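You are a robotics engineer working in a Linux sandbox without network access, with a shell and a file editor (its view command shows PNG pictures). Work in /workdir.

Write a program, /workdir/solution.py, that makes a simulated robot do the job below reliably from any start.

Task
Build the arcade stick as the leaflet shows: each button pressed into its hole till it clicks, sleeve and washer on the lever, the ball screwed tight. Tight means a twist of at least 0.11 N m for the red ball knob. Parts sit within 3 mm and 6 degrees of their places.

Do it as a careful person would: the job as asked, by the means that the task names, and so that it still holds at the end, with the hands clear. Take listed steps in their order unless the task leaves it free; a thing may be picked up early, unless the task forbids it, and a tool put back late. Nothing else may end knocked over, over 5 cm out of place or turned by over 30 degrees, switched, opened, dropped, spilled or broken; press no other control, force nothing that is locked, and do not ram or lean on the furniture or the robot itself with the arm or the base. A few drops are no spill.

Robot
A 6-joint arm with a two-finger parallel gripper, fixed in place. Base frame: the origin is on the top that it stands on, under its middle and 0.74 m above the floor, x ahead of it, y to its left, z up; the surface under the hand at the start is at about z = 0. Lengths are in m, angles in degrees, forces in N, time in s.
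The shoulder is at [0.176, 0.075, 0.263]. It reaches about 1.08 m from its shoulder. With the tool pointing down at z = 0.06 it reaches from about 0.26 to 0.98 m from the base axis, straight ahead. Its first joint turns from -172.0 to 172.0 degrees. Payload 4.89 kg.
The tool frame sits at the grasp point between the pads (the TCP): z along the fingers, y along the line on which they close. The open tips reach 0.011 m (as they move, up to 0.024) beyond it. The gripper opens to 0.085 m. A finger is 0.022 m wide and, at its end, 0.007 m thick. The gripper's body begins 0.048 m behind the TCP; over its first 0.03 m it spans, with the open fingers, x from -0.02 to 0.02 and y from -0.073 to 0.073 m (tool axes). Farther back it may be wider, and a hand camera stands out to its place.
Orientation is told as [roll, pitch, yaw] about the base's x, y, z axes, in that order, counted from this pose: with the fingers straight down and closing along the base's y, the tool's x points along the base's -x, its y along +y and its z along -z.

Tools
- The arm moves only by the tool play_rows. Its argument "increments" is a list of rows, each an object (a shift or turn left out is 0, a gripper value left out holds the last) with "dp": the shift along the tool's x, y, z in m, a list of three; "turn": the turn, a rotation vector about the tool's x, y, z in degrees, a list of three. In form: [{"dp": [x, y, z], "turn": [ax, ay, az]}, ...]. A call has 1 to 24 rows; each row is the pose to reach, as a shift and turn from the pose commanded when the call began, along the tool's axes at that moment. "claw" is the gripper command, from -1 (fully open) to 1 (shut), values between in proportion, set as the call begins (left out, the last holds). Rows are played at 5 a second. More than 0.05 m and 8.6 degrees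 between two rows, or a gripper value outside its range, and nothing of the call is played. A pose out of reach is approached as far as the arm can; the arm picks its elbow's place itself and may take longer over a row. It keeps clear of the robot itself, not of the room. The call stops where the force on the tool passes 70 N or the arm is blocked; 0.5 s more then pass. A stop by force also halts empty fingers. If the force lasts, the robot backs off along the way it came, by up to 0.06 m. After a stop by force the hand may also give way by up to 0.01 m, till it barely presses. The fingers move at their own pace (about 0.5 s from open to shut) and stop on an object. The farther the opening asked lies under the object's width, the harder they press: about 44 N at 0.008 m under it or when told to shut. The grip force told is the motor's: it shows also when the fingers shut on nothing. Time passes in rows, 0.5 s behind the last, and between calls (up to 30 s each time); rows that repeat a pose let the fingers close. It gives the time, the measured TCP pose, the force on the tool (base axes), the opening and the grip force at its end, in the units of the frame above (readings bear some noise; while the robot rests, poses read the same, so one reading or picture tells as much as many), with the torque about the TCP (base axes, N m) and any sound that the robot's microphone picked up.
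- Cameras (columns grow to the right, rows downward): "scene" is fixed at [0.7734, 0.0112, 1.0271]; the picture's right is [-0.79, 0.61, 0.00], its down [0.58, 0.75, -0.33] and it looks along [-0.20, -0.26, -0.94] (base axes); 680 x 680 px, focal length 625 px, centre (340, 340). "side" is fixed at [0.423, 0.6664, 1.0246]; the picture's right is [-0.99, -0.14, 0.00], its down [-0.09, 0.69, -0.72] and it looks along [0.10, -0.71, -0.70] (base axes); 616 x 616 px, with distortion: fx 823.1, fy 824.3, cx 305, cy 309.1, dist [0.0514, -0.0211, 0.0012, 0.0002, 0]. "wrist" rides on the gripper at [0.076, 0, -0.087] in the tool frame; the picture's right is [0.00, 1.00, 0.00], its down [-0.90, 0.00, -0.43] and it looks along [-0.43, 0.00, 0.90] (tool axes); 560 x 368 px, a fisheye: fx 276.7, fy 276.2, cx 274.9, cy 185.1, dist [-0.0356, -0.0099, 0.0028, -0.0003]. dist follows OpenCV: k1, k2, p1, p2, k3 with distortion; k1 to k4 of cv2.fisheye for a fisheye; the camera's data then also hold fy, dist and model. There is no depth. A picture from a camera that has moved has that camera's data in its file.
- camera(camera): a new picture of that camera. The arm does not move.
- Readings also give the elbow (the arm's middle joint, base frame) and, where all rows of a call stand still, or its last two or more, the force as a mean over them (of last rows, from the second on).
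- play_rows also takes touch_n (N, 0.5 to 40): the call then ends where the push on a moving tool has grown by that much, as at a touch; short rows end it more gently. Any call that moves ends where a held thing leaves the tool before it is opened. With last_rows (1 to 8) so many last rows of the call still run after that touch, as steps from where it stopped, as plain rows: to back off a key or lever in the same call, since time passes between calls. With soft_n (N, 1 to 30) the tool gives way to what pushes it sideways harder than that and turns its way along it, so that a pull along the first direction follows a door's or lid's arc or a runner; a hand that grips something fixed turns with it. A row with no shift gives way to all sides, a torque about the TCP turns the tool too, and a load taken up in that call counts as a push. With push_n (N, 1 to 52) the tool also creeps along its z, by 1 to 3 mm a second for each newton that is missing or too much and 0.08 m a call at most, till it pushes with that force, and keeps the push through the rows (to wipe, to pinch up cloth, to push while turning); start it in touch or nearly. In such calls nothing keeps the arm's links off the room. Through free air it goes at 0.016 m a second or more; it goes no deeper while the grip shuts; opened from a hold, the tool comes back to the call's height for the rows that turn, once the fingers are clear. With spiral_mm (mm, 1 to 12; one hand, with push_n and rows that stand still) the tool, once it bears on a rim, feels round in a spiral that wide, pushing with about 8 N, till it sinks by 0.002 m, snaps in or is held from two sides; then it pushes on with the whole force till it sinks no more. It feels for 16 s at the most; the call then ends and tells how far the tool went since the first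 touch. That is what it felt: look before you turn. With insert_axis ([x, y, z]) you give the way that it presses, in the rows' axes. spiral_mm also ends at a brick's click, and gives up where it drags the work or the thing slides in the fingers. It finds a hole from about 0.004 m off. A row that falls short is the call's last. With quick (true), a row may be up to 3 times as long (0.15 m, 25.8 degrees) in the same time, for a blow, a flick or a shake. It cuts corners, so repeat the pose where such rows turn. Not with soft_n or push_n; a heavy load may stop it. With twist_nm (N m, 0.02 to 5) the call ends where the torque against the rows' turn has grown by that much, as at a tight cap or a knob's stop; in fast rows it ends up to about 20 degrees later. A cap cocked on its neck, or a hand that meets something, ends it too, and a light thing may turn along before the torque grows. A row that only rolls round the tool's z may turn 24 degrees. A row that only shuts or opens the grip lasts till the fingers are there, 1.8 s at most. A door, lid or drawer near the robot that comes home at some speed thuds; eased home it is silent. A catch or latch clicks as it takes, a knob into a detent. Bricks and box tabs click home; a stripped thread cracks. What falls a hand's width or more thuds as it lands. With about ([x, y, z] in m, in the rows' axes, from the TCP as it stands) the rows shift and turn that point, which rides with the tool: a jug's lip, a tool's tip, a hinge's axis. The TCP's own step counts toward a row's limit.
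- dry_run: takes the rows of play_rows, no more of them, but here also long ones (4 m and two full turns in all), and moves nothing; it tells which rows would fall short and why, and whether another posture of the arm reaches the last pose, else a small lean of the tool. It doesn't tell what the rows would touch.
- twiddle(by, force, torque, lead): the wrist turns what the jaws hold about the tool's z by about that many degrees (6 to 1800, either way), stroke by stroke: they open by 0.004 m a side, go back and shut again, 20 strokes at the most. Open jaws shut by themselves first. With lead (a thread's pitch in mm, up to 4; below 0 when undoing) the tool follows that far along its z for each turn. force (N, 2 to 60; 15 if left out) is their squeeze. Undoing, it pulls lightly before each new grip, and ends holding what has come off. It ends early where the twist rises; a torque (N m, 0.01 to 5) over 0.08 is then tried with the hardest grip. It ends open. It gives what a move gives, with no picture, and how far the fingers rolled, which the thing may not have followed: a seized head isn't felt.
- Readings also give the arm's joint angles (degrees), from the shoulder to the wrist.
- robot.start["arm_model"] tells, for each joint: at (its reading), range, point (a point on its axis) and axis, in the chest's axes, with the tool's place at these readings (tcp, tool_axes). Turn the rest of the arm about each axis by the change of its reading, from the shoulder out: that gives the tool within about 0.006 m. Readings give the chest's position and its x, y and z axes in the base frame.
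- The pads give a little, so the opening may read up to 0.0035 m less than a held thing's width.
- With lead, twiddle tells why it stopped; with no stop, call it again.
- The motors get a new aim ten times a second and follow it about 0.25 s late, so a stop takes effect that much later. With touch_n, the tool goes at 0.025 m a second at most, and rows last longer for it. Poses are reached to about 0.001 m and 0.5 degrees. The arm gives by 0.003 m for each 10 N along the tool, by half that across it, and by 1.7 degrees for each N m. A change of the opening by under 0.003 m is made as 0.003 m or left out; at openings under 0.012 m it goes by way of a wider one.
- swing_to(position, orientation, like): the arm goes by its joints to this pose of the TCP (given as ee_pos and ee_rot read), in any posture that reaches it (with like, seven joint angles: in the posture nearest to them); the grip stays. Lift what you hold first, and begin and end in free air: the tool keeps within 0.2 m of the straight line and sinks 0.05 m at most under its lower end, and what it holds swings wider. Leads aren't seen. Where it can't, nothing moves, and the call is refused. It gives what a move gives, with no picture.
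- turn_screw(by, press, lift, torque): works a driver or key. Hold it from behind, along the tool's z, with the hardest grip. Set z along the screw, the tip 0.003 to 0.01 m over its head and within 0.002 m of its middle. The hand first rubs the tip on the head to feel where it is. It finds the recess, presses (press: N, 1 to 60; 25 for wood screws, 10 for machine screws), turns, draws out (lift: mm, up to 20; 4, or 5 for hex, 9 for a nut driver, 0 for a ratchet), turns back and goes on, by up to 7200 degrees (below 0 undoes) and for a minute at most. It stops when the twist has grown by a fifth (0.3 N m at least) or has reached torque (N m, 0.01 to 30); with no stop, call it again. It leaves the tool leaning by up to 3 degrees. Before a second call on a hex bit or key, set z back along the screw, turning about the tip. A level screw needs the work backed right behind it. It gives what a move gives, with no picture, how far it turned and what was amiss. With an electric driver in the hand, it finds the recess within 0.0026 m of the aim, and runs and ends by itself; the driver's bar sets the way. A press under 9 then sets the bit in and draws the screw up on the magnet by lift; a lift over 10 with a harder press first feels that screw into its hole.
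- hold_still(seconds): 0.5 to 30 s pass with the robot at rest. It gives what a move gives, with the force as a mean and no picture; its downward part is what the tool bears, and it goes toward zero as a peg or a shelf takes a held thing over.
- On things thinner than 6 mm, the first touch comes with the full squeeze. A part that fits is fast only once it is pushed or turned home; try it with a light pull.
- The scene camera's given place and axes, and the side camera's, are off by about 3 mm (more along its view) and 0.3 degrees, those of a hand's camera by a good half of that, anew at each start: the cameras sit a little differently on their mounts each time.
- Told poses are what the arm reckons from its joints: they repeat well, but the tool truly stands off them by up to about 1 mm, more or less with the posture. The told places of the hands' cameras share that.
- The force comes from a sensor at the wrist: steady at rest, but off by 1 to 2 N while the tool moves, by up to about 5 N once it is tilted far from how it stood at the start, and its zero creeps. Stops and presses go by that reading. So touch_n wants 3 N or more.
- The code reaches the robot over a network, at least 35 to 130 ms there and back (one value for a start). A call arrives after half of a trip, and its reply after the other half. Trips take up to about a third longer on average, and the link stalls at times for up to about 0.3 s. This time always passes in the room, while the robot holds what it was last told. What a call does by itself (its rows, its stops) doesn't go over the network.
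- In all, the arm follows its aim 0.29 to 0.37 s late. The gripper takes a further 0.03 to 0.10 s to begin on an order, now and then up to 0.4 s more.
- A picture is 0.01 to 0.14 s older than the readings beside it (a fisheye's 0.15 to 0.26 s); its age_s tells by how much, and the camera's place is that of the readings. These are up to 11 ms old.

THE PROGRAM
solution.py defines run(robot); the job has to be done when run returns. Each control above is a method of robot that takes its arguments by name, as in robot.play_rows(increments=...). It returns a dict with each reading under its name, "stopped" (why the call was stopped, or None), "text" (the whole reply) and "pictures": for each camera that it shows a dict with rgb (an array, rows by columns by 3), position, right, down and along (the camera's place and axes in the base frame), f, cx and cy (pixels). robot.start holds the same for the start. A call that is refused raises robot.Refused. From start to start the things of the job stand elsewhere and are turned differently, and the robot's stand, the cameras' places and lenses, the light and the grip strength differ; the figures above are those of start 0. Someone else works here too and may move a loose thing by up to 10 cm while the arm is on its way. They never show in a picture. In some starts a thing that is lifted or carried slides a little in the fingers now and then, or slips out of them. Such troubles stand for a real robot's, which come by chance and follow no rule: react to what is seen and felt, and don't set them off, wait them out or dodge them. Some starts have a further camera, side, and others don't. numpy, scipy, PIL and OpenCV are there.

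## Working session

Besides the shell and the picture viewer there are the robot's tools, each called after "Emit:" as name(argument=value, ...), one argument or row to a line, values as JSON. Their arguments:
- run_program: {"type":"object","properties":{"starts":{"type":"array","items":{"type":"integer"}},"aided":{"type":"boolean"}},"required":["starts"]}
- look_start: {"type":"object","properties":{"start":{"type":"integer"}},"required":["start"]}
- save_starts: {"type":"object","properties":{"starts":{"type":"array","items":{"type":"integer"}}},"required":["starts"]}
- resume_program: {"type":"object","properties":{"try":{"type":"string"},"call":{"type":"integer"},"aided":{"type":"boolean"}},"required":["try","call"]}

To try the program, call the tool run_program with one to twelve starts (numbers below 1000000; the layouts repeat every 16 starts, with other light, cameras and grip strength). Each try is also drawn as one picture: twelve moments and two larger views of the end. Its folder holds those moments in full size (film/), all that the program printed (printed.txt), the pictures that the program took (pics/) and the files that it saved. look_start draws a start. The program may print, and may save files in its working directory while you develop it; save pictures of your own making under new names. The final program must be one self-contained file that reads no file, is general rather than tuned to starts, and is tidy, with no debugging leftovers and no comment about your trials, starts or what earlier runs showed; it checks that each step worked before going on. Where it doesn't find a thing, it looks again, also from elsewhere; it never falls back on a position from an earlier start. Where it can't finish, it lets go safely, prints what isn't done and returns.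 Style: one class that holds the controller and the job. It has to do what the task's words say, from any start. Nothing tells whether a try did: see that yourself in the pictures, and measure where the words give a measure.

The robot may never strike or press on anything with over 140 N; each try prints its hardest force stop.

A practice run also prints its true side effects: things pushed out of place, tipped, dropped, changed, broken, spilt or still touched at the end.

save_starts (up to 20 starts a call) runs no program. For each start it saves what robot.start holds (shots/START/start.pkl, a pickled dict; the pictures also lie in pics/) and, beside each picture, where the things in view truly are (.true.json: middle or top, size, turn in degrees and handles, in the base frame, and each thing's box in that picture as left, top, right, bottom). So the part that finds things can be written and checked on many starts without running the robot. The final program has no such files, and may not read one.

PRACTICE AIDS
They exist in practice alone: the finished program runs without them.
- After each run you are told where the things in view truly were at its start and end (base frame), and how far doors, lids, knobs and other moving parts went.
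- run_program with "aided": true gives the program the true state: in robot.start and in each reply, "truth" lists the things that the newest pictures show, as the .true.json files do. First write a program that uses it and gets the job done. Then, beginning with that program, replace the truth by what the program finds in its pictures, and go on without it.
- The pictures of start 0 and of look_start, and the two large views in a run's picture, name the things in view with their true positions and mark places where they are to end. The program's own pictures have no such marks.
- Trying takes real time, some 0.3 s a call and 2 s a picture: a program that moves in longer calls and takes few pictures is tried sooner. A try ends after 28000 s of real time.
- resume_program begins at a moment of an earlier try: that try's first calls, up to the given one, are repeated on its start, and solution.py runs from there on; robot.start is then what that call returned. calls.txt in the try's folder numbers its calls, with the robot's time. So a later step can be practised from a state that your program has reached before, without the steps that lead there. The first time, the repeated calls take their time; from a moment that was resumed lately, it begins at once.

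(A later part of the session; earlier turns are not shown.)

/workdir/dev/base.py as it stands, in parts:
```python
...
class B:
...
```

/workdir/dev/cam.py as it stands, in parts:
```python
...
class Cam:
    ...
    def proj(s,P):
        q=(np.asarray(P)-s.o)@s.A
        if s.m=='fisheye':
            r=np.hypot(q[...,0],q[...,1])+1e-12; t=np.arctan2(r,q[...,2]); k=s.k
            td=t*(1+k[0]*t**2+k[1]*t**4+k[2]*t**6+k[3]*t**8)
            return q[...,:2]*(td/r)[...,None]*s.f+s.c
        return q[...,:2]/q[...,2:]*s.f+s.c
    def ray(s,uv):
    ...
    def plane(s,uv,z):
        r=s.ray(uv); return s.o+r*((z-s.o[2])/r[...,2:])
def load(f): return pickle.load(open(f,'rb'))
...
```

Emit:
resume_program(
  try="runs/006_start0",
  call=98,
  aided=true,
)

```text
start 0: the program ran to its end; ended at 301 s after 161 calls; force stops 0; side effects: ball top is still touched; picture: runs/009_start0/film.png
truly, at the start (base frame, m): lever sleeve middle [0.596, -0.5, 0.021], turned 177.0 degrees; dust washer middle [0.644, -0.488, 0.018], turned 135.0 degrees; red arcade button middle [0.598, 0.048, 0.016], turned 161.0 degrees; blue arcade button middle [0.733, -0.56, 0.025], turned 149.0 degrees; yellow arcade button middle [0.706, -0.423, 0.025], turned -86.0 degrees; green arcade button middle [0.364, -0.102, 0.025], turned -45.0 degrees; yellow arcade button middle [0.405, -0.317, 0.025], turned 125.0 degrees; green arcade button middle [0.795, -0.403, 0.025], turned 23.0 degrees; red arcade button middle [0.499, -0.429, 0.025], turned -12.0 degrees; blue arcade button middle [0.349, 0.009, 0.016], turned -133.0 degrees; small white arcade button middle [0.315, -0.326, 0.025], turned -142.0 degrees; small orange arcade button middle [0.632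, -0.626, 0.025], turned -110.0 degrees; red ball knob middle [0.244, -0.218, 0.025], turned 24.0 degrees; arcade stick case middle [0.562, -0.286, 0.053], turned 135.0 degrees; arcade work board middle [0.527, -0.322, 0.011], turned 135.0 degrees; arcade stick leaflet middle [0.329, -0.519, 0.133], turned 135.0 degrees
truly, at the end (base frame, m): lever sleeve middle [0.628, -0.344, 0.076], turned 176.0 degrees; dust washer middle [0.628, -0.345, 0.065], turned 135.0 degrees; red arcade button middle [0.562, -0.299, 0.058], turned 158.0 degrees; blue arcade button middle [0.733, -0.56, 0.025], turned 149.0 degrees; yellow arcade button middle [0.706, -0.423, 0.025], turned -87.0 degrees; green arcade button middle [0.365, -0.102, 0.025], turned -45.0 degrees; yellow arcade button middle [0.406, -0.317, 0.025], turned 125.0 degrees; green arcade button middle [0.795, -0.403, 0.025], turned 23.0 degrees; red arcade button middle [0.499, -0.429, 0.025], turned -12.0 degrees; blue arcade button middle [0.349, 0.009, 0.016], turned -133.0 degrees; small white arcade button middle [0.315, -0.326, 0.025], turned -142.0 degrees; small orange arcade button middle [0.632, -0.625, 0.025], turned -110.0 degrees; red ball knob middle [0.629, -0.345, 0.104], turned 25.0 degrees; arcade stick case middle [0.563, -0.286, 0.053], turned 135.0 degrees; arcade work board middle [0.527, -0.321, 0.011], turned 135.0 degrees; arcade stick leaflet middle [0.329, -0.519, 0.133], turned 135.0 degrees
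 [0.03, 0.08, 0.0] None None 6.9
   TRUE [([0.629, -0.345, 0.106], 67.0, 0, [0.089, 0.122])]
6 161.3 160.0 [0.6284, -0.3447, 0.1152] [0.0, -0.3, 157.2] [-0.3, -0.4, 0.1] [0.05, -0.01, 0.01] None None 6.7
   TRUE [([0.629, -0.345, 0.105], 107.0, 0, [0.088, 0.121])]
7 168.3 -158.7 [0.6284, -0.3445, 0.1151] [0.3, 0.2, 116.0] [0.3, -0.1, 0.1] [0.01, 0.06, 0.03] None None 1.5
   TRUE [([0.629, -0.345, 0.105], 106.0, 0, [0.088, 0.121])]
grip | ee_pos: [0.6287, -0.3446, 0.1152] ; ee_rot: [0.2, 0.3, 57.2] ; wrist_force: [0.1, -0.2, 0.4] ; mean force: [0.4, -0.4, 0.36] ; finger_gap: 0.0339 ; grasp_force: 43.5 ; stops so far: 1, the hardest at 70 N
-96.2 None None 0.02 0.03 0.0339 [102.0, 135.0]
-92.0 None None 0.01 0.0 0.0339 [98.0, 135.0]
-88.0 None None 0.02 0.01 0.0339 [94.0, 135.0]
-84.0 None None 0.03 0.02 0.0339 [90.0, 135.0]
-80.1 None None 0.02 0.02 0.0339 [86.0, 135.0]
-76.2 None None 0.03 0.03 0.0339 [82.0, 135.0]
-72.0 None None 0.0 0.0 0.0339 [78.0, 135.0]
-68.3 None None 0.01 0.01 0.0339 [74.0, 135.0]
-64.0 None None 0.02 0.01 0.0339 [70.0, 135.0]
-59.9 None None 0.01 0.01 0.0339 [66.0, 135.0]
-56.2 None None 0.01 0.01 0.0339 [62.0, 135.0]
-52.0 None None 0.0 -0.01 0.0339 [58.0, 135.0]
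-48.3 None None 0.02 0.01 0.0339 [54.0, 135.0]
-44.2 None None 0.06 0.0 0.0339 [50.0, 135.0]
-40.4 None None 0.07 0.06 0.0339 [46.0, 135.0]
-36.4 None None 0.1 0.1 0.0339 [42.0, 135.0]
-32.5 None None 0.13 0.11 0.0339 [38.0, 135.0]
-28.4 None None 0.17 0.13 0.0339 [34.0, 135.0]
-24.4 None None 0.18 0.17 0.0339 [30.0, 135.0]
-20.4 None None 0.17 0.15 0.0339 [26.0, 135.0]
-17.5 None None 0.76 0.71 0.0339 [25.0, 135.0]
-13.2 None None 0.69 0.63 0.0343 [25.0, 135.0]
-9.2 None None 0.59 0.54 0.0347 [25.0, 135.0]
-4.8 None None 0.46 0.44 0.0347 [25.0, 135.0]
-0.8 None None 0.38 0.28 0.0343 [25.0, 135.0]
3.3 None None 0.26 0.23 0.0339 [25.0, 135.0]
7.3 None None 0.51 0.5 0.0336 [25.0, 135.0]
10.6 None None 0.71 0.67 0.0339 [25.0, 135.0]
15.0 None None 0.77 0.68 0.0343 [25.0, 135.0]
19.0 None None 0.66 0.6 0.0343 [25.0, 135.0]
23.1 None None 0.57 0.53 0.0347 [25.0, 135.0]
27.4 None None 0.43 0.36 0.0343 [25.0, 135.0]
31.5 None None 0.33 0.26 0.0339 [25.0, 135.0]
35.4 None None 0.29 0.29 0.0336 [25.0, 135.0]
38.9 None None 0.57 0.47 0.0336 [25.0, 135.0]
42.7 None None 0.72 0.62 0.0339 [25.0, 135.0]
46.7 None None 0.75 0.65 0.0343 [25.0, 135.0]
50.9 None None 0.63 0.57 0.0347 [25.0, 135.0]
55.1 None None 0.55 0.44 0.0347 [25.0, 135.0]
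59.4 None None 0.44 0.33 0.0343 [25.0, 135.0]
```

```bash
cd /workdir; cat > dev/ov.py <<'E'
from cam import *
import json,sys
def frame(s):
    th=json.load(open(f'../shots/{s}/pics/000_scene.true.json'))['things']
    w=[t for t in th if 'washer' in t['name']][0]; C=Rot.from_euler('z',w['yaw'],degrees=True).as_matrix()
    c=np.array([*w['centre'][:2],0])-C@[-.2,.085,0]
    l=[t for t in th if 'leaflet' in t['name']]
    return c,C,l
def box(lo,hi):
    import itertools
    P=np.array(list(itertools.product(*zip(lo,hi))))
    return [(P[i],P[j]) for i in range(8) for j in range(i) if bin(i^j).count('1')==1]
ims=[]
for s,cn in [(8,'scene'),(9,'scene'),(20,'scene'),(2,'side'),(12,'side'),(9,'side')]:
    d=load(f'../shots/{s}/start.pkl'); cam=Cam(d['pictures'][cn]); im=(255*(cam.rgb[:,:,::-1]/255.)**.7).astype(np.uint8).copy(); c,C,l=frame(s)
    L=box([-.16,-.26,0],[.16,.12,.1])+[(np.array([0,-.2,.1]),np.array([0,-.2,.8]))]
    if l:
        o=np.array([*l[0]['centre'][:2],0]); Q=Rot.from_euler('z',l[0]['yaw'],degrees=True).as_matrix()
        L+=[(o+Q@a,o+Q@b) for a,b in box([-.21,-.0965,0],[.21,.0965,.265])]
    for a,b in L:
        u=cam.proj(np.array([a,b])); cv2.line(im,tuple(u[0].astype(int)),tuple(u[1].astype(int)),(0,255,255),1)
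    ims.append(cv2.resize(im,(560,560),interpolation=cv2.INTER_AREA))
cv2.imwrite('../tmp/a.png',np.vstack([np.hstack(ims[:3]),np.hstack(ims[3:])]))
def tri(obs):
    A=0;b=0
    for s,uv in obs:
        cam=Cam(load(f'../shots/{s}/start.pkl')['pictures']['scene']); r=cam.ray(uv); M=np.eye(3)-np.outer(r,r); A=A+M; b=b+M@cam.o
    return np.linalg.solve(A,b).round(3)
print('corner',tri([(0,(543,217)),(8,(490,206)),(11,(559,305)),(14,(636,526))]))
for s,uv in [(0,(543,217)),(8,(490,206)),(8,(629,351)),(4,(358,105)),(9,(186,426)),(11,(559,305)),(7,(614,378))]:
    cam=Cam(load(f'../shots/{s}/start.pkl')['pictures']['scene']); print(s,[cam.plane(np.array(uv),z).round(3) for z in (0,.05,.1)])
print('pole',tri([(8,(612,152)),(4,(258,16)),(0,(668,160)),(9,(186,570))]))
E
cd dev; python3 ov.py
```

```text
corner [ 0.142 -0.221  0.062]
0 [array([ 0.106, -0.229,  0.   ]), array([ 0.138, -0.218,  0.05 ]), array([ 0.171, -0.206,  0.1  ])]
8 [array([ 0.102, -0.242,  0.   ]), array([ 0.133, -0.221,  0.05 ]), array([ 0.164, -0.2  ,  0.1  ])]
8 [array([0.102, 0.126, 0.   ]), array([0.133, 0.129, 0.05 ]), array([0.164, 0.133, 0.1  ])]
4 [array([ 0.124, -0.174,  0.   ]), array([ 0.141, -0.199,  0.05 ]), array([ 0.158, -0.225,  0.1  ])]
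9 [array([ 0.168, -0.203,  0.   ]), array([ 0.162, -0.214,  0.05 ]), array([ 0.156, -0.226,  0.1  ])]
11 [array([ 0.113, -0.229,  0.   ]), array([ 0.136, -0.221,  0.05 ]), array([ 0.158, -0.214,  0.1  ])]
7 [array([ 0.13 , -0.249,  0.   ]), array([ 0.146, -0.231,  0.05 ]), array([ 0.161, -0.212,  0.1  ])]
pole [-0.083 -0.168  0.091]
```

View /workdir/tmp/a.png

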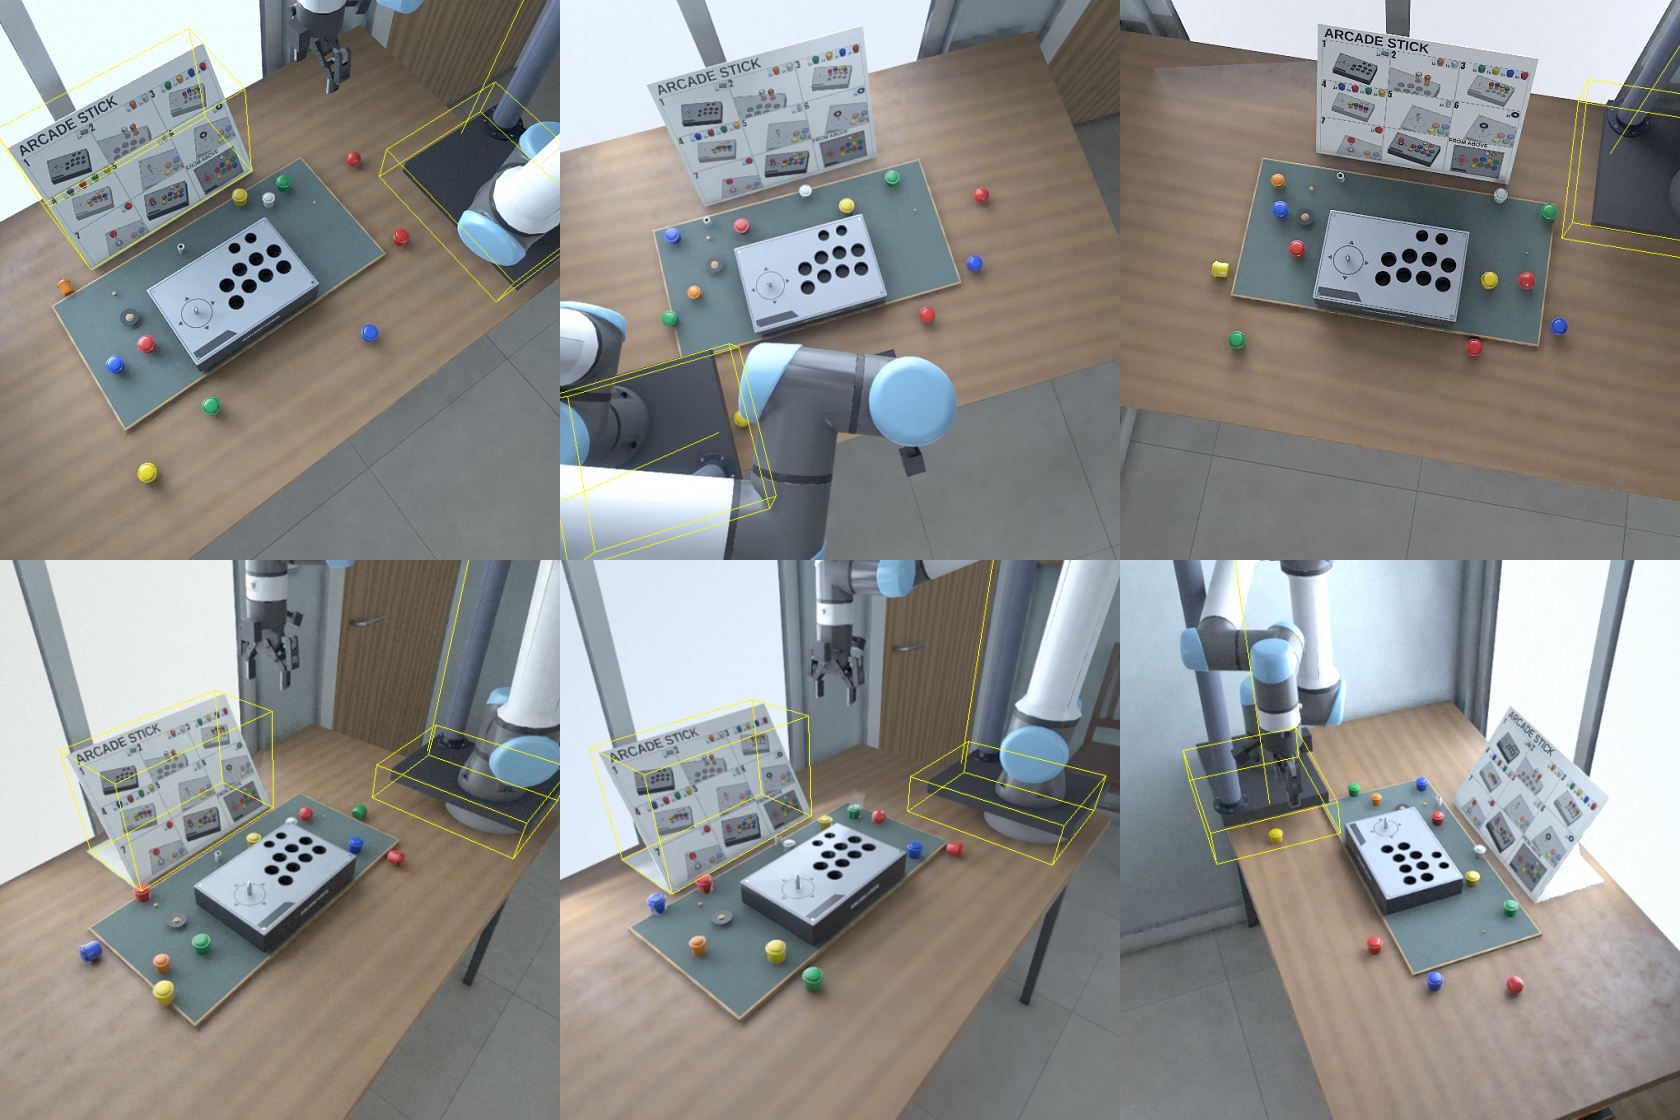

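```bash
cd /workdir; mkdir -p src; cat > src/a_head.py <<'E'
"""Builds the arcade stick of the leaflet: ten buttons, then sleeve, washer and ball.

Lengths are in metres and angles in degrees. A pose is a position and a matrix whose
columns are its axes, both in the robot's base frame.
"""
import itertools
from types import SimpleNamespace as Record

import cv2
import numpy as np
from scipy import ndimage
from scipy.optimize import least_squares
from scipy.spatial.transform import Rotation

MM = 0.001
X, Y, UP = np.eye(3)
DOWN = np.diag([-1.0, 1.0, -1.0])

# The kit. Places are told from the middle of the panel, with y towards the leaflet.
LEAFLET_PLAN = [
    ("white", 50, 70), ("orange", 90, 70),
    ("red", -8, 10), ("blue", 32, 24), ("yellow", 72, 24), ("green", 112, 18),
    ("yellow", -13, -31), ("green", 27, -17), ("red", 67, -17), ("blue", 107, -23),
]
HOLES = np.array([[x, y, 0] for _, x, y in LEAFLET_PLAN]) * MM
HOLE_RADII = np.array([12.5] * 2 + [15.5] * 8) * MM
LEVER = np.array([-88, -5, 0]) * MM
LEVER_HEIGHT = 33 * MM
BOARD_TOP, PANEL_TOP = 9 * MM, 64 * MM
CASE_HALF = np.array([145, 95, 27.5]) * MM
BOARD_HALF = np.array([320, 155, 4.5]) * MM
SHEET_HALF = np.array([210, 150, 2]) * MM
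SHEET_LEAN = 61.0

# The arm, its stand and its hand.
SHOULDER = np.array([0.06, 0.0, 0.263])
UPPER_ARM, FOREARM, WRIST_SIDE, WRIST_NECK, HAND = 0.425, 0.392, 0.134, 0.1, 0.2421
JOINT_LOW = np.array([-166, -60, 14, -50, 28, -171])
JOINT_HIGH = np.array([166, 105, 158, 200, 152, 171])
STAND_MIDDLE, STAND_HALF = np.array([0.01, -0.045, 0.088]), np.array([0.148, 0.178, 0.014])
POLE = np.array([-0.085, -0.168, 0.6])
LENS = np.array([0.076, 0.0, -0.087])
FULL_GAP = 0.085


def turn(axis, angle):
    """The rotation by an angle about an axis; a stack of them for many angles."""
    return Rotation.from_rotvec(np.multiply.outer(np.radians(angle), axis)).as_matrix()


def unit(vectors):
    return vectors / (np.linalg.norm(vectors, axis=-1, keepdims=True) + 1e-12)


def angle_between(a, b):
    return np.degrees(np.arccos(np.clip(np.sum(unit(a) * unit(b), axis=-1), -1, 1)))


def frame_along(axis):
    """The frame that the shortest turn gives whose z is the axis."""
    hinge = np.cross(UP, axis)
    return turn(unit(hinge) if np.linalg.norm(hinge) > 1e-9 else X, angle_between(UP, axis))


def circle(radius, count):
    angles = np.arange(count) * 2 * np.pi / count
    return radius * np.stack([np.cos(angles), np.sin(angles), 0 * angles], axis=1)


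def corners(low, high):
    return np.array(list(itertools.product(*zip(low, high))))


# ---------------------------------------------------------------- the arm's geometry

def solve_arm(position, axes):
    """Joint angles for tool poses, elbow up; NaN where a pose is out of easy reach."""
    wrist = position - HAND * axes[..., 2] - SHOULDER
    with np.errstate(invalid="ignore", divide="ignore"):
        heading = (np.arctan2(wrist[..., 1], wrist[..., 0])
                   - np.arcsin(WRIST_SIDE / np.hypot(wrist[..., 0], wrist[..., 1])))
        ahead = np.stack([np.cos(heading), np.sin(heading), 0 * heading], axis=-1)
        side = np.cross(UP, ahead)
        neck = unit(np.cross(axes[..., 2], side))
        end = wrist - WRIST_NECK * neck
        out, rise = np.sum(end * ahead, axis=-1), end[..., 2]
        elbow = np.arccos((out ** 2 + rise ** 2 - UPPER_ARM ** 2 - FOREARM ** 2)
                          / (2 * UPPER_ARM * FOREARM))
        lift = np.arctan2(out, rise) - np.arctan2(FOREARM * np.sin(elbow),
                                                  UPPER_ARM + FOREARM * np.cos(elbow))
        pitch = lift + elbow - np.arctan2(-neck[..., 2], np.sum(neck * ahead, axis=-1))
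        swing = np.arccos(np.sum(axes[..., 2] * side, axis=-1))
        roll = np.arctan2(np.sum(axes[..., 1] * neck, axis=-1), -np.sum(axes[..., 0] * neck, axis=-1))
    joints = np.degrees(np.stack([heading, lift, elbow, pitch, swing, roll], axis=-1))
    allowed = np.all((joints >= JOINT_LOW) & (joints <= JOINT_HIGH), axis=-1, keepdims=True)
    return np.where(allowed, joints, np.nan)


def arm_chain(joints):
    """The tool's poses for rows of joint angles, and the centres of balls that cover the links."""
    heading, lift, elbow, pitch, swing, roll = np.radians(joints).T[..., None]
    ahead = np.cos(heading) * X + np.sin(heading) * Y
    side = np.cross(UP, ahead)
    knee = SHOULDER + UPPER_ARM * (np.sin(lift) * ahead + np.cos(lift) * UP)
    end = knee + FOREARM * (np.sin(lift + elbow) * ahead + np.cos(lift + elbow) * UP)
    neck = np.cos(lift + elbow - pitch) * ahead - np.sin(lift + elbow - pitch) * UP
    z = np.cos(swing) * side + np.sin(swing) * np.cross(side, neck)
    x = -np.cos(roll) * neck - np.sin(roll) * np.cross(z, neck)
    wrist = end + WRIST_SIDE * side + WRIST_NECK * neck
    links = [end + share * (knee - end) for share in np.linspace(0.12, 0.9, 7)]
    links += [end + offset * side for offset in (-0.012, 0.04, 0.09)]
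    links += [wrist - offset * neck for offset in (0.12, 0.06)] + [wrist - 0.02 * z, wrist + 0.03 * z]
    return wrist + HAND * z, np.stack([x, np.cross(z, x), z], axis=-1), np.stack(links, axis=1)


def tip_reach(gap):
    """How far the fingertips stand beyond the grasp point at an opening."""
    return np.interp(gap, [0, 0.014, 0.034, 0.05, 0.07, 0.085],
                     [0.024, 0.0242, 0.0232, 0.021, 0.0163, 0.011])


def hand_balls(gap):
    """Balls (x, y, z, radius in tool axes) that cover the gripper and its camera."""
    tip, pad = tip_reach(gap), gap / 2
    finger = [(x, pad + y, tip - back, 0.0015) for x in (-0.01, -0.005, 0, 0.005, 0.01)
              for y in (0.001, 0.006) for back in (0.001, 0.007, 0.013)]
    finger += [(x, pad + radius, tip - back, radius + 0.001) for x in (-0.007, 0.007)
               for back, radius in ((0.02, 0.004), (0.027, 0.006), (0.035, 0.007))]
    knuckle, root = np.array([pad + 0.02, tip - 0.052]), np.array([0.052 + 0.1 * gap, -0.075])
    finger += [(x, *(knuckle + share * (root - knuckle)), 0.013)
               for x in (-0.007, 0.007) for share in (0, 0.33, 0.67, 1)]
    finger += [(x, pad + 0.007, tip - 0.046, 0.009) for x in (-0.012, 0.012)]
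    finger += [(0, pad / 2 + 0.012, -0.05, 0.022), (0, 0.04, -0.088, 0.025)]
    body = [(0, 0, z, 0.044) for z in (-0.105, -0.135, -0.17)]
    body += [(0.081, y, -0.102, 0.027) for y in (-0.01, 0.01)] + [(0.055, 0, -0.125, 0.028)]
    return np.vstack([finger, np.array(finger) * [1, -1, 1, 1], body])


def solid_distance(solid, points):
    """Signed distance to a box (three half sizes) or a cylinder (radius and half length)."""
    local = np.abs((points - solid.centre) @ solid.axes)
    if len(solid.half) == 2:
        local = np.stack([np.hypot(local[..., 0], local[..., 1]), local[..., 2]], axis=-1)
    beyond = local - solid.half
    return np.linalg.norm(np.maximum(beyond, 0), axis=-1) + np.minimum(beyond.max(axis=-1), 0)


E
cat > dev/ov2.py <<'E'
from cam import *
import json
exec(open('../src/a_head.py').read())
exec(open('ov.py').read().split('ims=[]')[0])
for s in range(32):
    d=load(f'../shots/{s}/start.pkl'); q=np.delete(d['arm_model']['at'],2); p,R,L=arm_chain(q[None]); 
    if s%8==0: print(((p-d['ee_pos'])*1e3).round(1),(solve_arm(p,R)-q).round(2))
ims=[]
for s,cn,cr in [(12,'side',(230,0,200)),(0,'scene',(330,0,270)),(12,'scene',(500,0,180)),(10,'scene',(480,260,200)),(0,'side',(300,0,260)),(9,'side',(50,50,240))]:
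    d=load(f'../shots/{s}/start.pkl'); cam=Cam(d['pictures'][cn]); im=(255*(cam.rgb[:,:,::-1]/255.)**.6).astype(np.uint8)[cr[1]:cr[1]+cr[2],cr[0]:cr[0]+cr[2]]; k=480/cr[2]; im=cv2.resize(im,(480,480),interpolation=cv2.INTER_CUBIC)
    q=np.delete(d['joint angles'],2); p,R,L=arm_chain(q[None]); B=hand_balls(.085); P=np.vstack([p+B[:,:3]@R[0].T,L[0]]); r=np.r_[B[:,3],[.055]*L.shape[1]]
    m=np.zeros((480,480),np.uint8)
    for a,b in zip(P,r):
        u=(cam.proj(a)-cr[:2])*k; cv2.circle(m,tuple(u.astype(int)),int(b*k*cam.f[0]/((a-cam.o)@cam.A[:,2])),1,-1)
    cv2.drawContours(im,cv2.findContours(m,cv2.RETR_LIST,cv2.CHAIN_APPROX_NONE)[0],-1,(0,0,255),1)
    ims.append(im)
cv2.imwrite('../tmp/a.png',np.vstack([np.hstack(ims[:3]),np.hstack(ims[3:])]))
# leaflet corners
for s,uvs in [(1,[(138,51),(409,4),(181,217),(417,174)]),(8,[(10,180),(247,54),(115,327),(307,208)]),(0,[(229,36),(237,207),(463,232)]),(6,[(615,124),(295,156),(528,285)])]:
    cam=Cam(load(f'../shots/{s}/start.pkl')['pictures']['scene']); c,C,l=frame(s); o=np.array([*l[0]['centre'][:2],0]); Q=Rot.from_euler('z',l[0]['yaw'],degrees=True).as_matrix()
    for uv in uvs:
        a=[(cam.plane(np.array(uv),z)-o)@Q for z in (.003,.265)]; print(s,min(a,key=lambda v:abs(abs(v[0])-.21)+abs(v[1])*.3).round(3),end=' ')
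    print()
for s,uvs in [(12,[(205,241),(202,285)]),(10,[(181,307),(496,187),(203,346)]),(2,[(248,198),(541,299)])]:
    cam=Cam(load(f'../shots/{s}/start.pkl')['pictures']['scene']); c,C,l=frame(s); print(((cam.plane(np.array(uvs),.016)-c)@C).round(3).tolist())
E
cd dev; python3 ov2.py
```

```text
[[-0.2 -0.4  0.2]] [[-0.  0. -0. -0.  0. -0.]]
[[ 0.1 -0.2 -0.2]] [[ 0.  0. -0.  0.  0. -0.]]
[[ 0.1  0.1 -0.2]] [[ 0.  0. -0.  0.  0.  0.]]
[[ 0.1 -0.1 -0.1]] [[ 0.  0. -0. -0.  0. -0.]]
1 [-0.208  0.051  0.265] 1 [0.211 0.051 0.265] 1 [-0.207 -0.097  0.003] 1 [ 0.209 -0.099  0.003] 
8 [-0.205  0.044  0.265] 8 [0.209 0.044 0.265] 8 [-0.203 -0.102  0.003] 8 [ 0.211 -0.1    0.003] 
0 [-0.205  0.048  0.265] 0 [-0.208 -0.099  0.003] 0 [ 0.216 -0.099  0.003] 
6 [0.205 0.053 0.265] 6 [-0.216 -0.091  0.003] 6 [ 0.209 -0.091  0.003] 
[[-0.198, 0.144, 0.016], [-0.199, 0.079, 0.016]]
[[-0.206, 0.154, 0.016], [0.265, 0.089, 0.016], [-0.205, 0.09, 0.016]]
[[-0.204, 0.154, 0.016], [0.261, 0.086, 0.016]]
```

View /workdir/tmp/a.png

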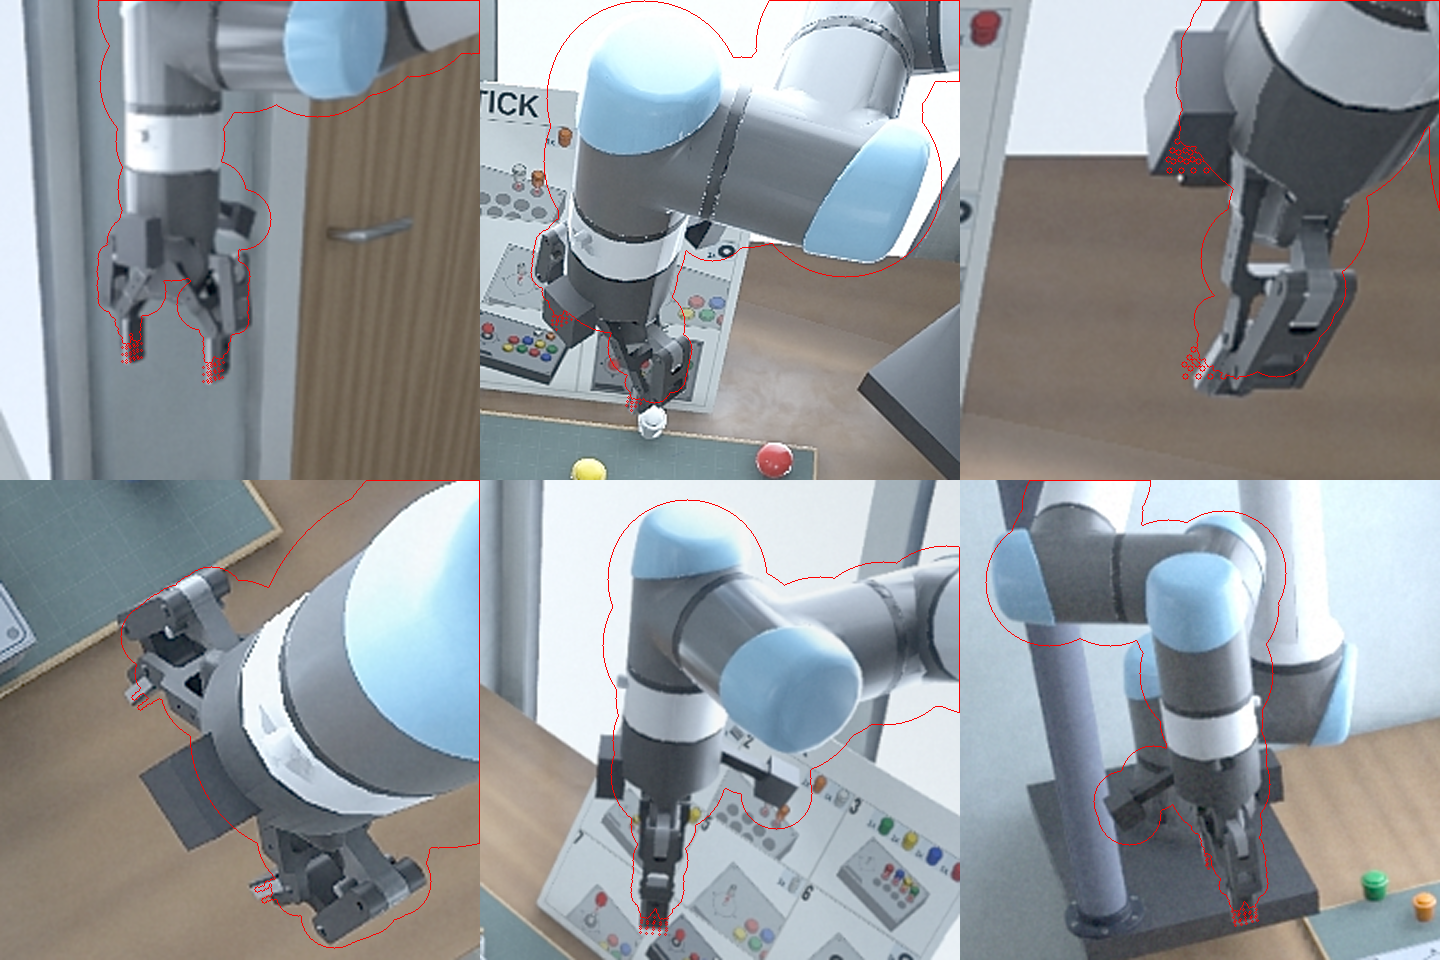

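```bash
cd /workdir; python3 - <<'E'
s=open('src/a_head.py').read()
s=s.replace("""    body += [(0.081, y, -0.102, 0.027) for y in (-0.01, 0.01)] + [(0.055, 0, -0.125, 0.028)]
""","""    body += [(0.081, y, -0.102, 0.027) for y in (-0.01, 0.01)] + [(0.055, 0, -0.125, 0.028)]
    body += [(-0.046, 0, z, 0.028) for z in (-0.098, -0.124)]
""").replace("(root - knuckle)), 0.013)","(root - knuckle)), 0.014)")
s=s.replace("np.array([0.01, -0.045, 0.088]), np.array([0.148, 0.178, 0.014])","np.array([0.012, -0.045, 0.085]), np.array([0.15, 0.178, 0.017])")
s=s.replace("[-166, -60, 14, -50, 28, -171]","[-169, -70, 8, -60, 22, -174]").replace("[166, 105, 158, 200, 152, 171]","[169, 110, 162, 210, 158, 174]")
s=s.replace('''def solve_arm(position, axes):
    """Joint angles for tool poses, elbow up; NaN where a pose is out of easy reach."""''','''def solve_arm(position, axes, spare=5):
    """Joint angles for tool poses, elbow up; NaN where a joint has less than `spare` left."""''')
s=s.replace("np.all((joints >= JOINT_LOW) & (joints <= JOINT_HIGH), axis=-1, keepdims=True)\n    return np.where(allowed,","(joints >= JOINT_LOW + spare) & (joints <= JOINT_HIGH - spare)\n    return np.where(allowed.all(axis=-1, keepdims=True),")
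s=s.replace("SHEET_LEAN = 61.0\n","""SHEET_LEAN = 61.0
BOARD_BEHIND, SHEET_BEHIND = 50 * MM, 306 * MM
PEGS = np.array([[-200, 35, 0], [-200, 100, 0], [262, 35, 0]]) * MM  # from the board's middle


def make_shape(pieces, hold, depth, lying):
    \"\"\"A turned part, from convex pieces of (height, radius) in mm about its middle.

    The pads take it at the height `hold`, that is `depth` behind their tips. On its side it
    rests with its axis `lying` degrees off upright.
    \"\"\"
    pieces = [np.array(piece) * MM for piece in pieces]
    half, radius = np.vstack(pieces).max(axis=0)
    return Record(pieces=pieces, half=half, radius=radius, hold=hold * MM, depth=depth * MM,
                  lying=lying)


def button_shape(rim):
    return make_shape([[(-16, rim - 3.5), (-14.5, rim - 2.2), (6, rim - 2.2)],
                       [(6, rim), (9, rim), (10, rim - 1)],
                       [(10, rim - 4), (14.5, rim - 4.5), (16, rim - 8)]], 8, 7, 83)


BUTTON, SMALL_BUTTON = button_shape(17), button_shape(14)
SLEEVE = make_shape([[(-11.5, 7), (11.5, 7)]], 6, 8, 90)
WASHER = make_shape([[(-1.2, 19), (1.2, 19)]], 0, 5, 0)
BALL = make_shape([[(17.5 * np.cos(a), 17.5 * np.sin(a)) for a in np.radians(np.linspace(0, 151, 14))]],
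                  0, 11, 90)
SHAPES = {"white": SMALL_BUTTON, "orange": SMALL_BUTTON, "red": BUTTON, "blue": BUTTON,
          "yellow": BUTTON, "green": BUTTON, "sleeve": SLEEVE, "washer": WASHER, "ball": BALL}
""")
s+='''def make_solid(centre, axes, *half):
    return Record(centre=np.asarray(centre, float), axes=axes, half=np.array(half))


def make_part(name, centre, axis=UP):
    return Record(name=name, shape=SHAPES[name], centre=np.asarray(centre, float), axis=axis)


def part_solid(part):
    return make_solid(part.centre, frame_along(part.axis), part.shape.radius, part.shape.half)


def rest_height(shape, axis):
    """How high a part's middle is above the surface on which it rests with this axis."""
    heights, radii = np.vstack(shape.pieces).T
    return np.max(radii * np.hypot(axis[0], axis[1]) - heights * axis[2])


'''
open('src/a_head.py','w').write(s)
E
cat > src/c_motion.py <<'E'
class ArcadeBuilder:
    """The controller and the job. A RuntimeError ends one attempt at a step, not the job."""

    def __init__(self, robot):
        self.robot = robot
        self.sounds = ""
        self.read(robot.start)
        self.aim, self.aim_axes = self.position, self.axes
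        self.case = self.board = self.sheet = None
        self.loose, self.mounted = [], []
        self.load = None  # the held part, in tool axes
        self.lens_error = np.zeros(6)

    # ------------------------------------------------------------ what is in the way

    def on_case(self, place, height=0.0):
        """The base-frame point at a height over a place on the panel."""
        return self.case.centre + self.case.axes @ place + (CASE_HALF[2] + height) * UP

    def fixtures(self):
        """The table, the robot's stand and the large things of the job."""
        solids = [make_solid(-UP, np.eye(3), 3, 3, 1), make_solid(STAND_MIDDLE, np.eye(3), *STAND_HALF),
                  make_solid(POLE, np.eye(3), 0.04, 0.5),
                  make_solid(SHOULDER * [1, 1, 0], np.eye(3), 0.085, 0.34)]
        if self.case:
            solids += [self.case, self.board, self.sheet,
                       make_solid(self.on_case(LEVER), np.eye(3), 5 * MM, LEVER_HEIGHT)]
            solids += [make_solid(self.board.centre + self.board.axes @ peg, np.eye(3), 6 * MM, 17 * MM)
                       for peg in PEGS]
        return solids

    def obstacles(self, but=None):
        return self.fixtures() + [part_solid(part) for part in self.loose + self.mounted
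                                  if part is not but]

    def floor(self, points):
        """The height of the surface under points: the table, the board or the panel."""
        heights = np.zeros(np.shape(points)[:-1])
        for solid, top in ((self.board, BOARD_TOP), (self.case, PANEL_TOP)):
            local = np.abs((points - solid.centre) @ solid.axes)
            heights = np.where(np.all(local[..., :2] < solid.half[:2], axis=-1), top, heights)
        return heights

    @staticmethod
    def clearances(joints, gap, solids, load=None):
        """For each row of joint angles, how far arm, hand and load stay from each solid.

        The last column tells how far the hand stays from the arm itself.
        """
        balls = hand_balls(gap)
        if load:
            balls = np.vstack([balls, [*load.centre, np.hypot(load.shape.radius, load.shape.half)]])
        position, axes, links = arm_chain(joints)
        hand = position[:, None] + balls[:, :3] @ axes.transpose(0, 2, 1)
        points = np.concatenate([hand, links], axis=1)
        radii = np.r_[balls[:, 3], [0.053] * links.shape[1]]
        columns = [(solid_distance(solid, points) - radii).min(axis=1) for solid in solids]
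        large = balls[:, 3] > 0.012
        apart = np.linalg.norm(hand[:, None, large] - links[:, :8, None], axis=-1)
        columns.append((apart - balls[large, 3] - 0.045).min(axis=(1, 2)))
        return np.stack(columns, axis=1)

    def pose_costs(self, positions, axes, gap, solids, room):
        """A cost for each tool pose: infinite if out of reach or with less room, else low if roomy."""
        joints = solve_arm(positions, axes)
        costs = np.full(len(joints), np.inf)
        valid = np.isfinite(joints[:, 0])
        if valid.any():
            spare = self.clearances(joints[valid], gap, solids) - room
            crowding = 30 * np.exp(-np.maximum(spare, 0) / (3 * MM)).sum(axis=1)
            effort = np.abs(joints[valid] - self.joints) @ [0.01, 0.01, 0.01, 0.01, 0.01, 0.012]
            costs[valid] = np.where(spare.min(axis=1) > 0, crowding + effort, np.inf)
        return costs

    # ------------------------------------------------------------ moving

    def read(self, reply):
        self.position = np.array(reply["ee_pos"], float)
        self.axes = Rotation.from_euler("xyz", reply["ee_rot"], degrees=True).as_matrix() @ DOWN
        self.joints = np.delete(np.array(reply["joint angles"], float), 2)
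        self.gap = reply["finger_gap"]
        self.force = np.array(reply.get("mean force", reply["wrist_force"]), float)
        self.moment = np.array(reply["moment"], float)
        self.sounds += str(reply.get("heard", ""))
        return reply

    def rest(self, seconds=0.5):
        self.read(self.robot.hold_still(seconds=seconds))

    def rows(self, poses):
        return [{"dp": (self.aim_axes.T @ (position - self.aim)).tolist(),
                 "turn": Rotation.from_matrix(self.aim_axes.T @ axes).as_rotvec(degrees=True).tolist()}
                for position, axes in poses]

    def play(self, poses, **options):
        """Leads the tool through poses; gives the reason if it was stopped on the way."""
        for first in range(0, len(poses), 20):
            batch = poses[first:first + 20]
            stopped = self.read(self.robot.play_rows(increments=self.rows(batch), **options))["stopped"]
            if stopped:
                self.aim, self.aim_axes = self.position, self.axes
                return stopped
            self.aim, self.aim_axes = batch[-1]
        return None

    def line(self, position, axes=None, speed=0.1, **options):
        """Moves the tool along a straight line."""
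        twist = Rotation.from_matrix(self.aim_axes.T @ (self.aim_axes if axes is None else axes))
        count = int(max(np.linalg.norm(position - self.aim) * 5 / speed,
                        np.degrees(twist.magnitude()) / 6)) + 1
        return self.play([(self.aim + share * (position - self.aim),
                           self.aim_axes @ Rotation.from_rotvec(share * twist.as_rotvec()).as_matrix())
                          for share in np.arange(1, count + 1) / count], **options)

    def settle(self, position, axes, within=0.35 * MM):
        """Nudges the aim in free air till the measured pose is the wanted one."""
        for _ in range(4):
            askew = np.degrees(Rotation.from_matrix(self.axes.T @ axes).magnitude())
            if np.linalg.norm((self.position - position) * [1, 1, 0.5]) < within and askew < 0.7:
                break
            self.aim, self.aim_axes = self.position, self.axes
            self.line(position, axes, speed=0.05)

    def set_gap(self, gap):
        self.play([(self.aim, self.aim_axes)], claw=float(np.clip(1 - 2 * gap / FULL_GAP, -1, 1)))

    def roll_to(self, angle, step, sink=0.0, **options):
        """Turns the last joint to an angle, by `step` a row, sinking by `sink` for each full turn."""
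        by = angle - self.joints[5]
        count = min(24, int(abs(by) / step) + 1)
        rows = [{"turn": [0, 0, float(part)], "dp": [0, 0, float(sink * part / 360)]}
                for part in by * np.arange(1, count + 1) / count]
        stopped = self.read(self.robot.play_rows(increments=rows, **options))["stopped"]
        self.aim, self.aim_axes = self.position, self.axes
        return stopped

    @staticmethod
    def raised(joints, height):
        """Joint angles with the tool lifted to a height, and drawn in or out if it has to be."""
        (position,), (axes,), _ = arm_chain(joints[None])
        outward = unit((position - SHOULDER) * [1, 1, 0])
        for shift in (0, -0.02, 0.02, -0.05, 0.05, -0.1, 0.1, -0.2):
            lifted = solve_arm(position + max(0, height - position[2]) * UP + shift * outward, axes, 0)
            if np.isfinite(lifted[0]):
                return lifted
        return joints

    def routes(self, goal):
        """Ways to a posture as lists of postures, the short and low ones first."""
        yield [self.joints, goal]
        for height in (0.11, 0.14, 0.17, 0.21, 0.26, 0.33):
            yield [self.joints, self.raised(self.joints, height), self.raised(goal, height), goal]
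        for height, share in itertools.product((0.0, 0.15, 0.25), (0.5, 0, 1)):
            middle = self.joints + share * (goal - self.joints)
            middle[1:5] = 5, 105, 110, 90
            yield [self.joints, self.raised(self.joints, height), middle, self.raised(goal, height), goal]

    def travel(self, position, axes, gap=None):
        """Takes the tool through free air to a pose, and sets the opening on the way if asked."""
        goal = solve_arm(position, axes, 0)
        if np.isnan(goal[0]):
            raise RuntimeError("a pose is out of reach")
        solids, widest = self.obstacles(), max(self.gap, gap or 0)
        for route in self.routes(goal):
            path = np.vstack([np.linspace(a, b, int(np.abs(b - a).max() / 1.5) + 2)
                              for a, b in zip(route, route[1:])])
            room = self.clearances(path, widest, solids, self.load)
            places = arm_chain(path)[0]
            needed = 0.022
            for end in (0, -1):
                away = np.linalg.norm(places - places[end], axis=1, keepdims=True)
                needed = np.minimum(needed, room[end] - 0.3 * np.abs(room[end]) + 0.15 * away)
            if np.all(room >= needed):
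                break
        else:
            raise RuntimeError("there is no clear way")
        poses = []
        for a, b in zip(route, route[1:]):
            places, frames, _ = arm_chain(np.linspace(a, b, 200))
            turns = Rotation.from_matrix(frames[:-1].transpose(0, 2, 1) @ frames[1:]).magnitude()
            steps = np.linalg.norm(np.diff(places, axis=0), axis=1)
            progress = np.r_[0, np.cumsum(np.maximum(steps / 0.04, np.degrees(turns) / 7))]
            marks = np.linspace(0, progress[-1], int(progress[-1]) + 2)[1:]
            shares = np.r_[np.interp(marks, progress, np.linspace(0, 1, 200)), 1]
            poses += zip(*arm_chain(a + shares[:, None] * (b - a))[:2])
        self.aim, self.aim_axes = (self.aim + self.position) / 2, self.axes
        stopped = self.play(poses, **({} if gap is None else {"claw": 1 - 2 * gap / FULL_GAP}))
        if stopped or np.linalg.norm(self.position - position) > 6 * MM:
            self.aim, self.aim_axes = self.position, self.axes
            raise RuntimeError(stopped or "the arm fell short")

    def cheapest(self, positions, axes, costs):
        """The index of the cheapest pose, or None if none is possible."""
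        best = int(np.argmin(costs))
        return best if np.isfinite(costs[best]) else None

    def face(self, target, distance, elevation=80, others=(), gap=0.06):
        """Brings the hand camera to look at a point, from a side unlike the directions `others`."""
        leans = [np.eye(3)] + [turn(hinge, tilt) for hinge in circle(1, 8) for tilt in (14, 28, 42)]
        frames = np.array([lean @ yaw @ DOWN for lean in leans for yaw in turn(UP, np.arange(0, 360, 30))])
        axes = np.repeat(frames, 2, axis=0)
        sights = np.einsum("nij,nj->ni", axes, np.tile(turn(Y, [-6, -19]) @ UP, (len(frames), 1)))
        positions = target - distance * sights - axes @ LENS
        costs = self.pose_costs(positions, axes, gap, self.obstacles(), 0.014)
        costs += 0.3 * np.abs(90 - angle_between(-sights, UP) - elevation)
        costs += 0.1 * angle_between(axes[..., 2], -UP)
        beams = target - np.linspace(0.02, distance, 16)[:, None, None] * sights
        for solid in self.fixtures()[1:]:
            if solid is not self.board and solid.half.max() > 0.05:
                costs += 1500 * np.maximum(0, 0.022 - solid_distance(solid, beams).min(axis=0))
        for other in others:
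            costs += 0.7 * np.maximum(0, 55 - angle_between(sights, other))
        best = self.cheapest(positions, axes, costs)
        if best is None:
            raise RuntimeError("there is no place to look from")
        self.travel(positions[best], axes[best], gap)
        return sights[best]

    def plan_grasp(self, part):
        """The grasp that comes nearest to taking the part from its top, along its axis."""
        shape = part.shape
        standing = angle_between(part.axis, UP) < 10
        ends = (1, -1) if shape is SLEEVE and not standing else (1,)
        slants = np.arange(-48, 49, 6) if standing else np.arange(-140, 141, 7)
        grasps = []
        for end, yaw, slant in itertools.product(ends, turn(UP, np.arange(0, 360, 15)), slants):
            axes = frame_along(end * part.axis) @ yaw @ DOWN @ turn(Y, slant)
            tilt = angle_between(axes[:, 2], -UP)
            if tilt > 56 or abs(axes[2, 1]) > 0.45:
                continue
            low_side = -np.sign(axes[2, 0])
            for shy, aside in [(0, 0)] if standing else [(0, 0), (2 * MM, 3 * MM), (4 * MM, 7 * MM)]:
                pinch = np.array([aside * low_side, 0, tip_reach(2 * shape.radius) - shape.depth + shy])
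                cost = (max(abs(slant), 0 if standing else 38) + 40 * (abs(slant) > 3)
                        + 40 * (abs(slant) > 56) + 0.1 * tilt + 60 * abs(axes[2, 1]) + 4000 * shy)
                grasps.append((part.centre + end * shape.hold * part.axis - axes @ pinch, axes, end, cost))
        positions, axes, ends, costs = map(np.array, zip(*grasps))
        solids, gap = self.obstacles(but=part), 2 * shape.radius + 11 * MM
        for back, opening in ((0, 2 * shape.radius), (0, gap), (0.016, gap), (0.036, gap)):
            left = np.isfinite(costs)
            costs[left] += 0.5 * self.pose_costs(positions[left] - back * axes[left, :, 2], axes[left],
                                                 opening, solids, 0.7 * MM)
        best = self.cheapest(positions, axes, costs)
        if best is None:
            raise RuntimeError(f"the {part.name} part cannot be grasped where it is")
        return Record(position=positions[best], axes=axes[best], gap=gap, end=ends[best])

E
cat > dev/world.py <<'E'
NAMES={'lever sleeve':'sleeve','dust washer':'washer','red ball knob':'ball'}
def short(n): return NAMES.get(n) or (n.replace('small ','').split()[0] if 'button' in n else None)
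def true_world(s,things):
    w=[t for t in things if 'washer' in t['name']][0]; C=turn(UP,w['yaw']); c=np.array([*w['centre'][:2],0])-C@[-.2,.085,0]
    s.case=make_solid(c+(PANEL_TOP-CASE_HALF[2])*UP,C,*CASE_HALF); s.board=make_solid(c+C@[0,.05,.0045],C,*BOARD_HALF)
    s.sheet=make_solid(c+C@[0,.302,.133],C@turn(X,61),*(SHEET_HALF+[.02,0,0]))
    s.loose=[make_part(short(t['name']),t['centre']) for t in things if short(t['name'])]
    for p,t in zip(s.loose,[t for t in things if short(t['name'])]): p.tilt=t['tilt']; p.yaw=t['yaw']
E
cat > dev/proxy.py <<'E'
import pickle, time
class Proxy:
    """Development only: logs every call."""
    def __init__(s,robot):
        s.r=robot; s.start=robot.start; s.Refused=robot.Refused; s.f=open('log.pkl','wb'); s.n=0; s.put('start',{},robot.start)
    def put(s,name,k,a):
        b=dict(a); b['pictures']={c:{**p,'rgb':None} for c,p in a.get('pictures',{}).items()}
        pickle.dump((name,k,b),s.f); s.f.flush()
    def note(s,**k): pickle.dump(('note',k,{}),s.f); s.f.flush()
    def __getattr__(s,name):
        def f(**k):
            a=getattr(s.r,name)(**k); s.n+=1; s.put(name,k,a); return a
        return f
E
cat > dev/e5.py <<'E'
def run(robot):
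    robot=Proxy(robot); s=ArcadeBuilder(robot); true_world(s,robot.start['truth']); t0=time.time()
    def pic(**k): robot.note(**k); robot.camera(camera='wrist')
    seen=[]
    for i in range(3):
        seen.append(s.face(s.on_case(np.zeros(3)),.22,62,seen)); pic(kind='case')
    for x,y in [(-.25,.12),(-.25,-.15),(.25,-.15),(.25,.12),(0,.15)]:
        try: s.face(s.on_case(np.array([x,y,-.05])),.3,85); pic(kind='survey')
        except RuntimeError as e: print('survey',e)
    for p in sorted(s.loose,key=lambda p:np.arctan2(*((p.centre-s.case.centre)@s.case.axes)[:2])):
        try:
            s.face(p.centre,.19); pic(kind='top',name=p.name,centre=p.centre,tilt=p.tilt)
            g=s.plan_grasp(p); s.travel(g.position-.036*g.axes[:,2],g.axes,g.gap); pic(kind='pre',name=p.name,centre=p.centre,tilt=p.tilt)
            if p.name=='ball':
                seen=[]
                for i in range(3):
                    seen.append(s.face(p.centre,.17,42,seen)); pic(kind='low',name=p.name,centre=p.centre,tilt=p.tilt)
        except RuntimeError as e: print(p.name,p.centre,e,s.joints)
    print(round(time.time()-t0),'s real',round(time.process_time()),'cpu')
E
cat src/a_head.py src/c_motion.py dev/world.py dev/proxy.py dev/e5.py > solution.py
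cat > dev/fake.py <<'E'
import sys,pickle,json,time,os
sys.path.insert(0,'/workdir'); os.chdir('/workdir/tmp')
from solution import *
class Fake:
    Refused=ValueError
    def __init__(s,n):
        s.start=pickle.load(open(f'../shots/{n}/start.pkl','rb')); th={}
        for c in s.start['pictures']:
            for t in json.load(open(f'../shots/{n}/pics/000_{c}.true.json'))['things']: th[(t['name'],tuple(t['centre']))]=t
        s.start['truth']=list(th.values()); s.p=np.array(s.start['ee_pos']); s.R=Rotation.from_euler('xyz',s.start['ee_rot'],degrees=True).as_matrix()@DOWN; s.g=.085; s.t=0
    def play_rows(s,increments,claw=None,**k):
        p0,R0=s.p,s.R
        for r in increments:
            p=p0+R0@r.get('dp',[0,0,0]); R=R0@Rotation.from_rotvec(r.get('turn',[0,0,0]),degrees=True).as_matrix()
            assert np.linalg.norm(p-s.p)<.05 and Rotation.from_matrix(R.T@s.R).magnitude()<.15
            s.p,s.R=p,R; s.t+=.2
        if claw is not None: s.g=(1-claw)/2*.085
        s.t+=.6
        return dict(stopped=None,ee_pos=s.p,ee_rot=Rotation.from_matrix(s.R@DOWN).as_euler('xyz',degrees=True),finger_gap=s.g,wrist_force=[0,0,0],moment=[0,0,0],**{'joint angles':np.insert(solve_arm(s.p,s.R,-5),2,0)})
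    def camera(s,**k): return {}
for n in map(int,sys.argv[1:]):
    f=Fake(n); run(f); print(n,round(f.t))
E
python3 dev/fake.py 0 4 7 8 9 12
```

```text
7 s real 8 cpu
0 87
7 s real 15 cpu
4 97
6 s real 21 cpu
7 87
7 s real 28 cpu
8 87
7 s real 35 cpu
9 93
8 s real 43 cpu
12 81
```

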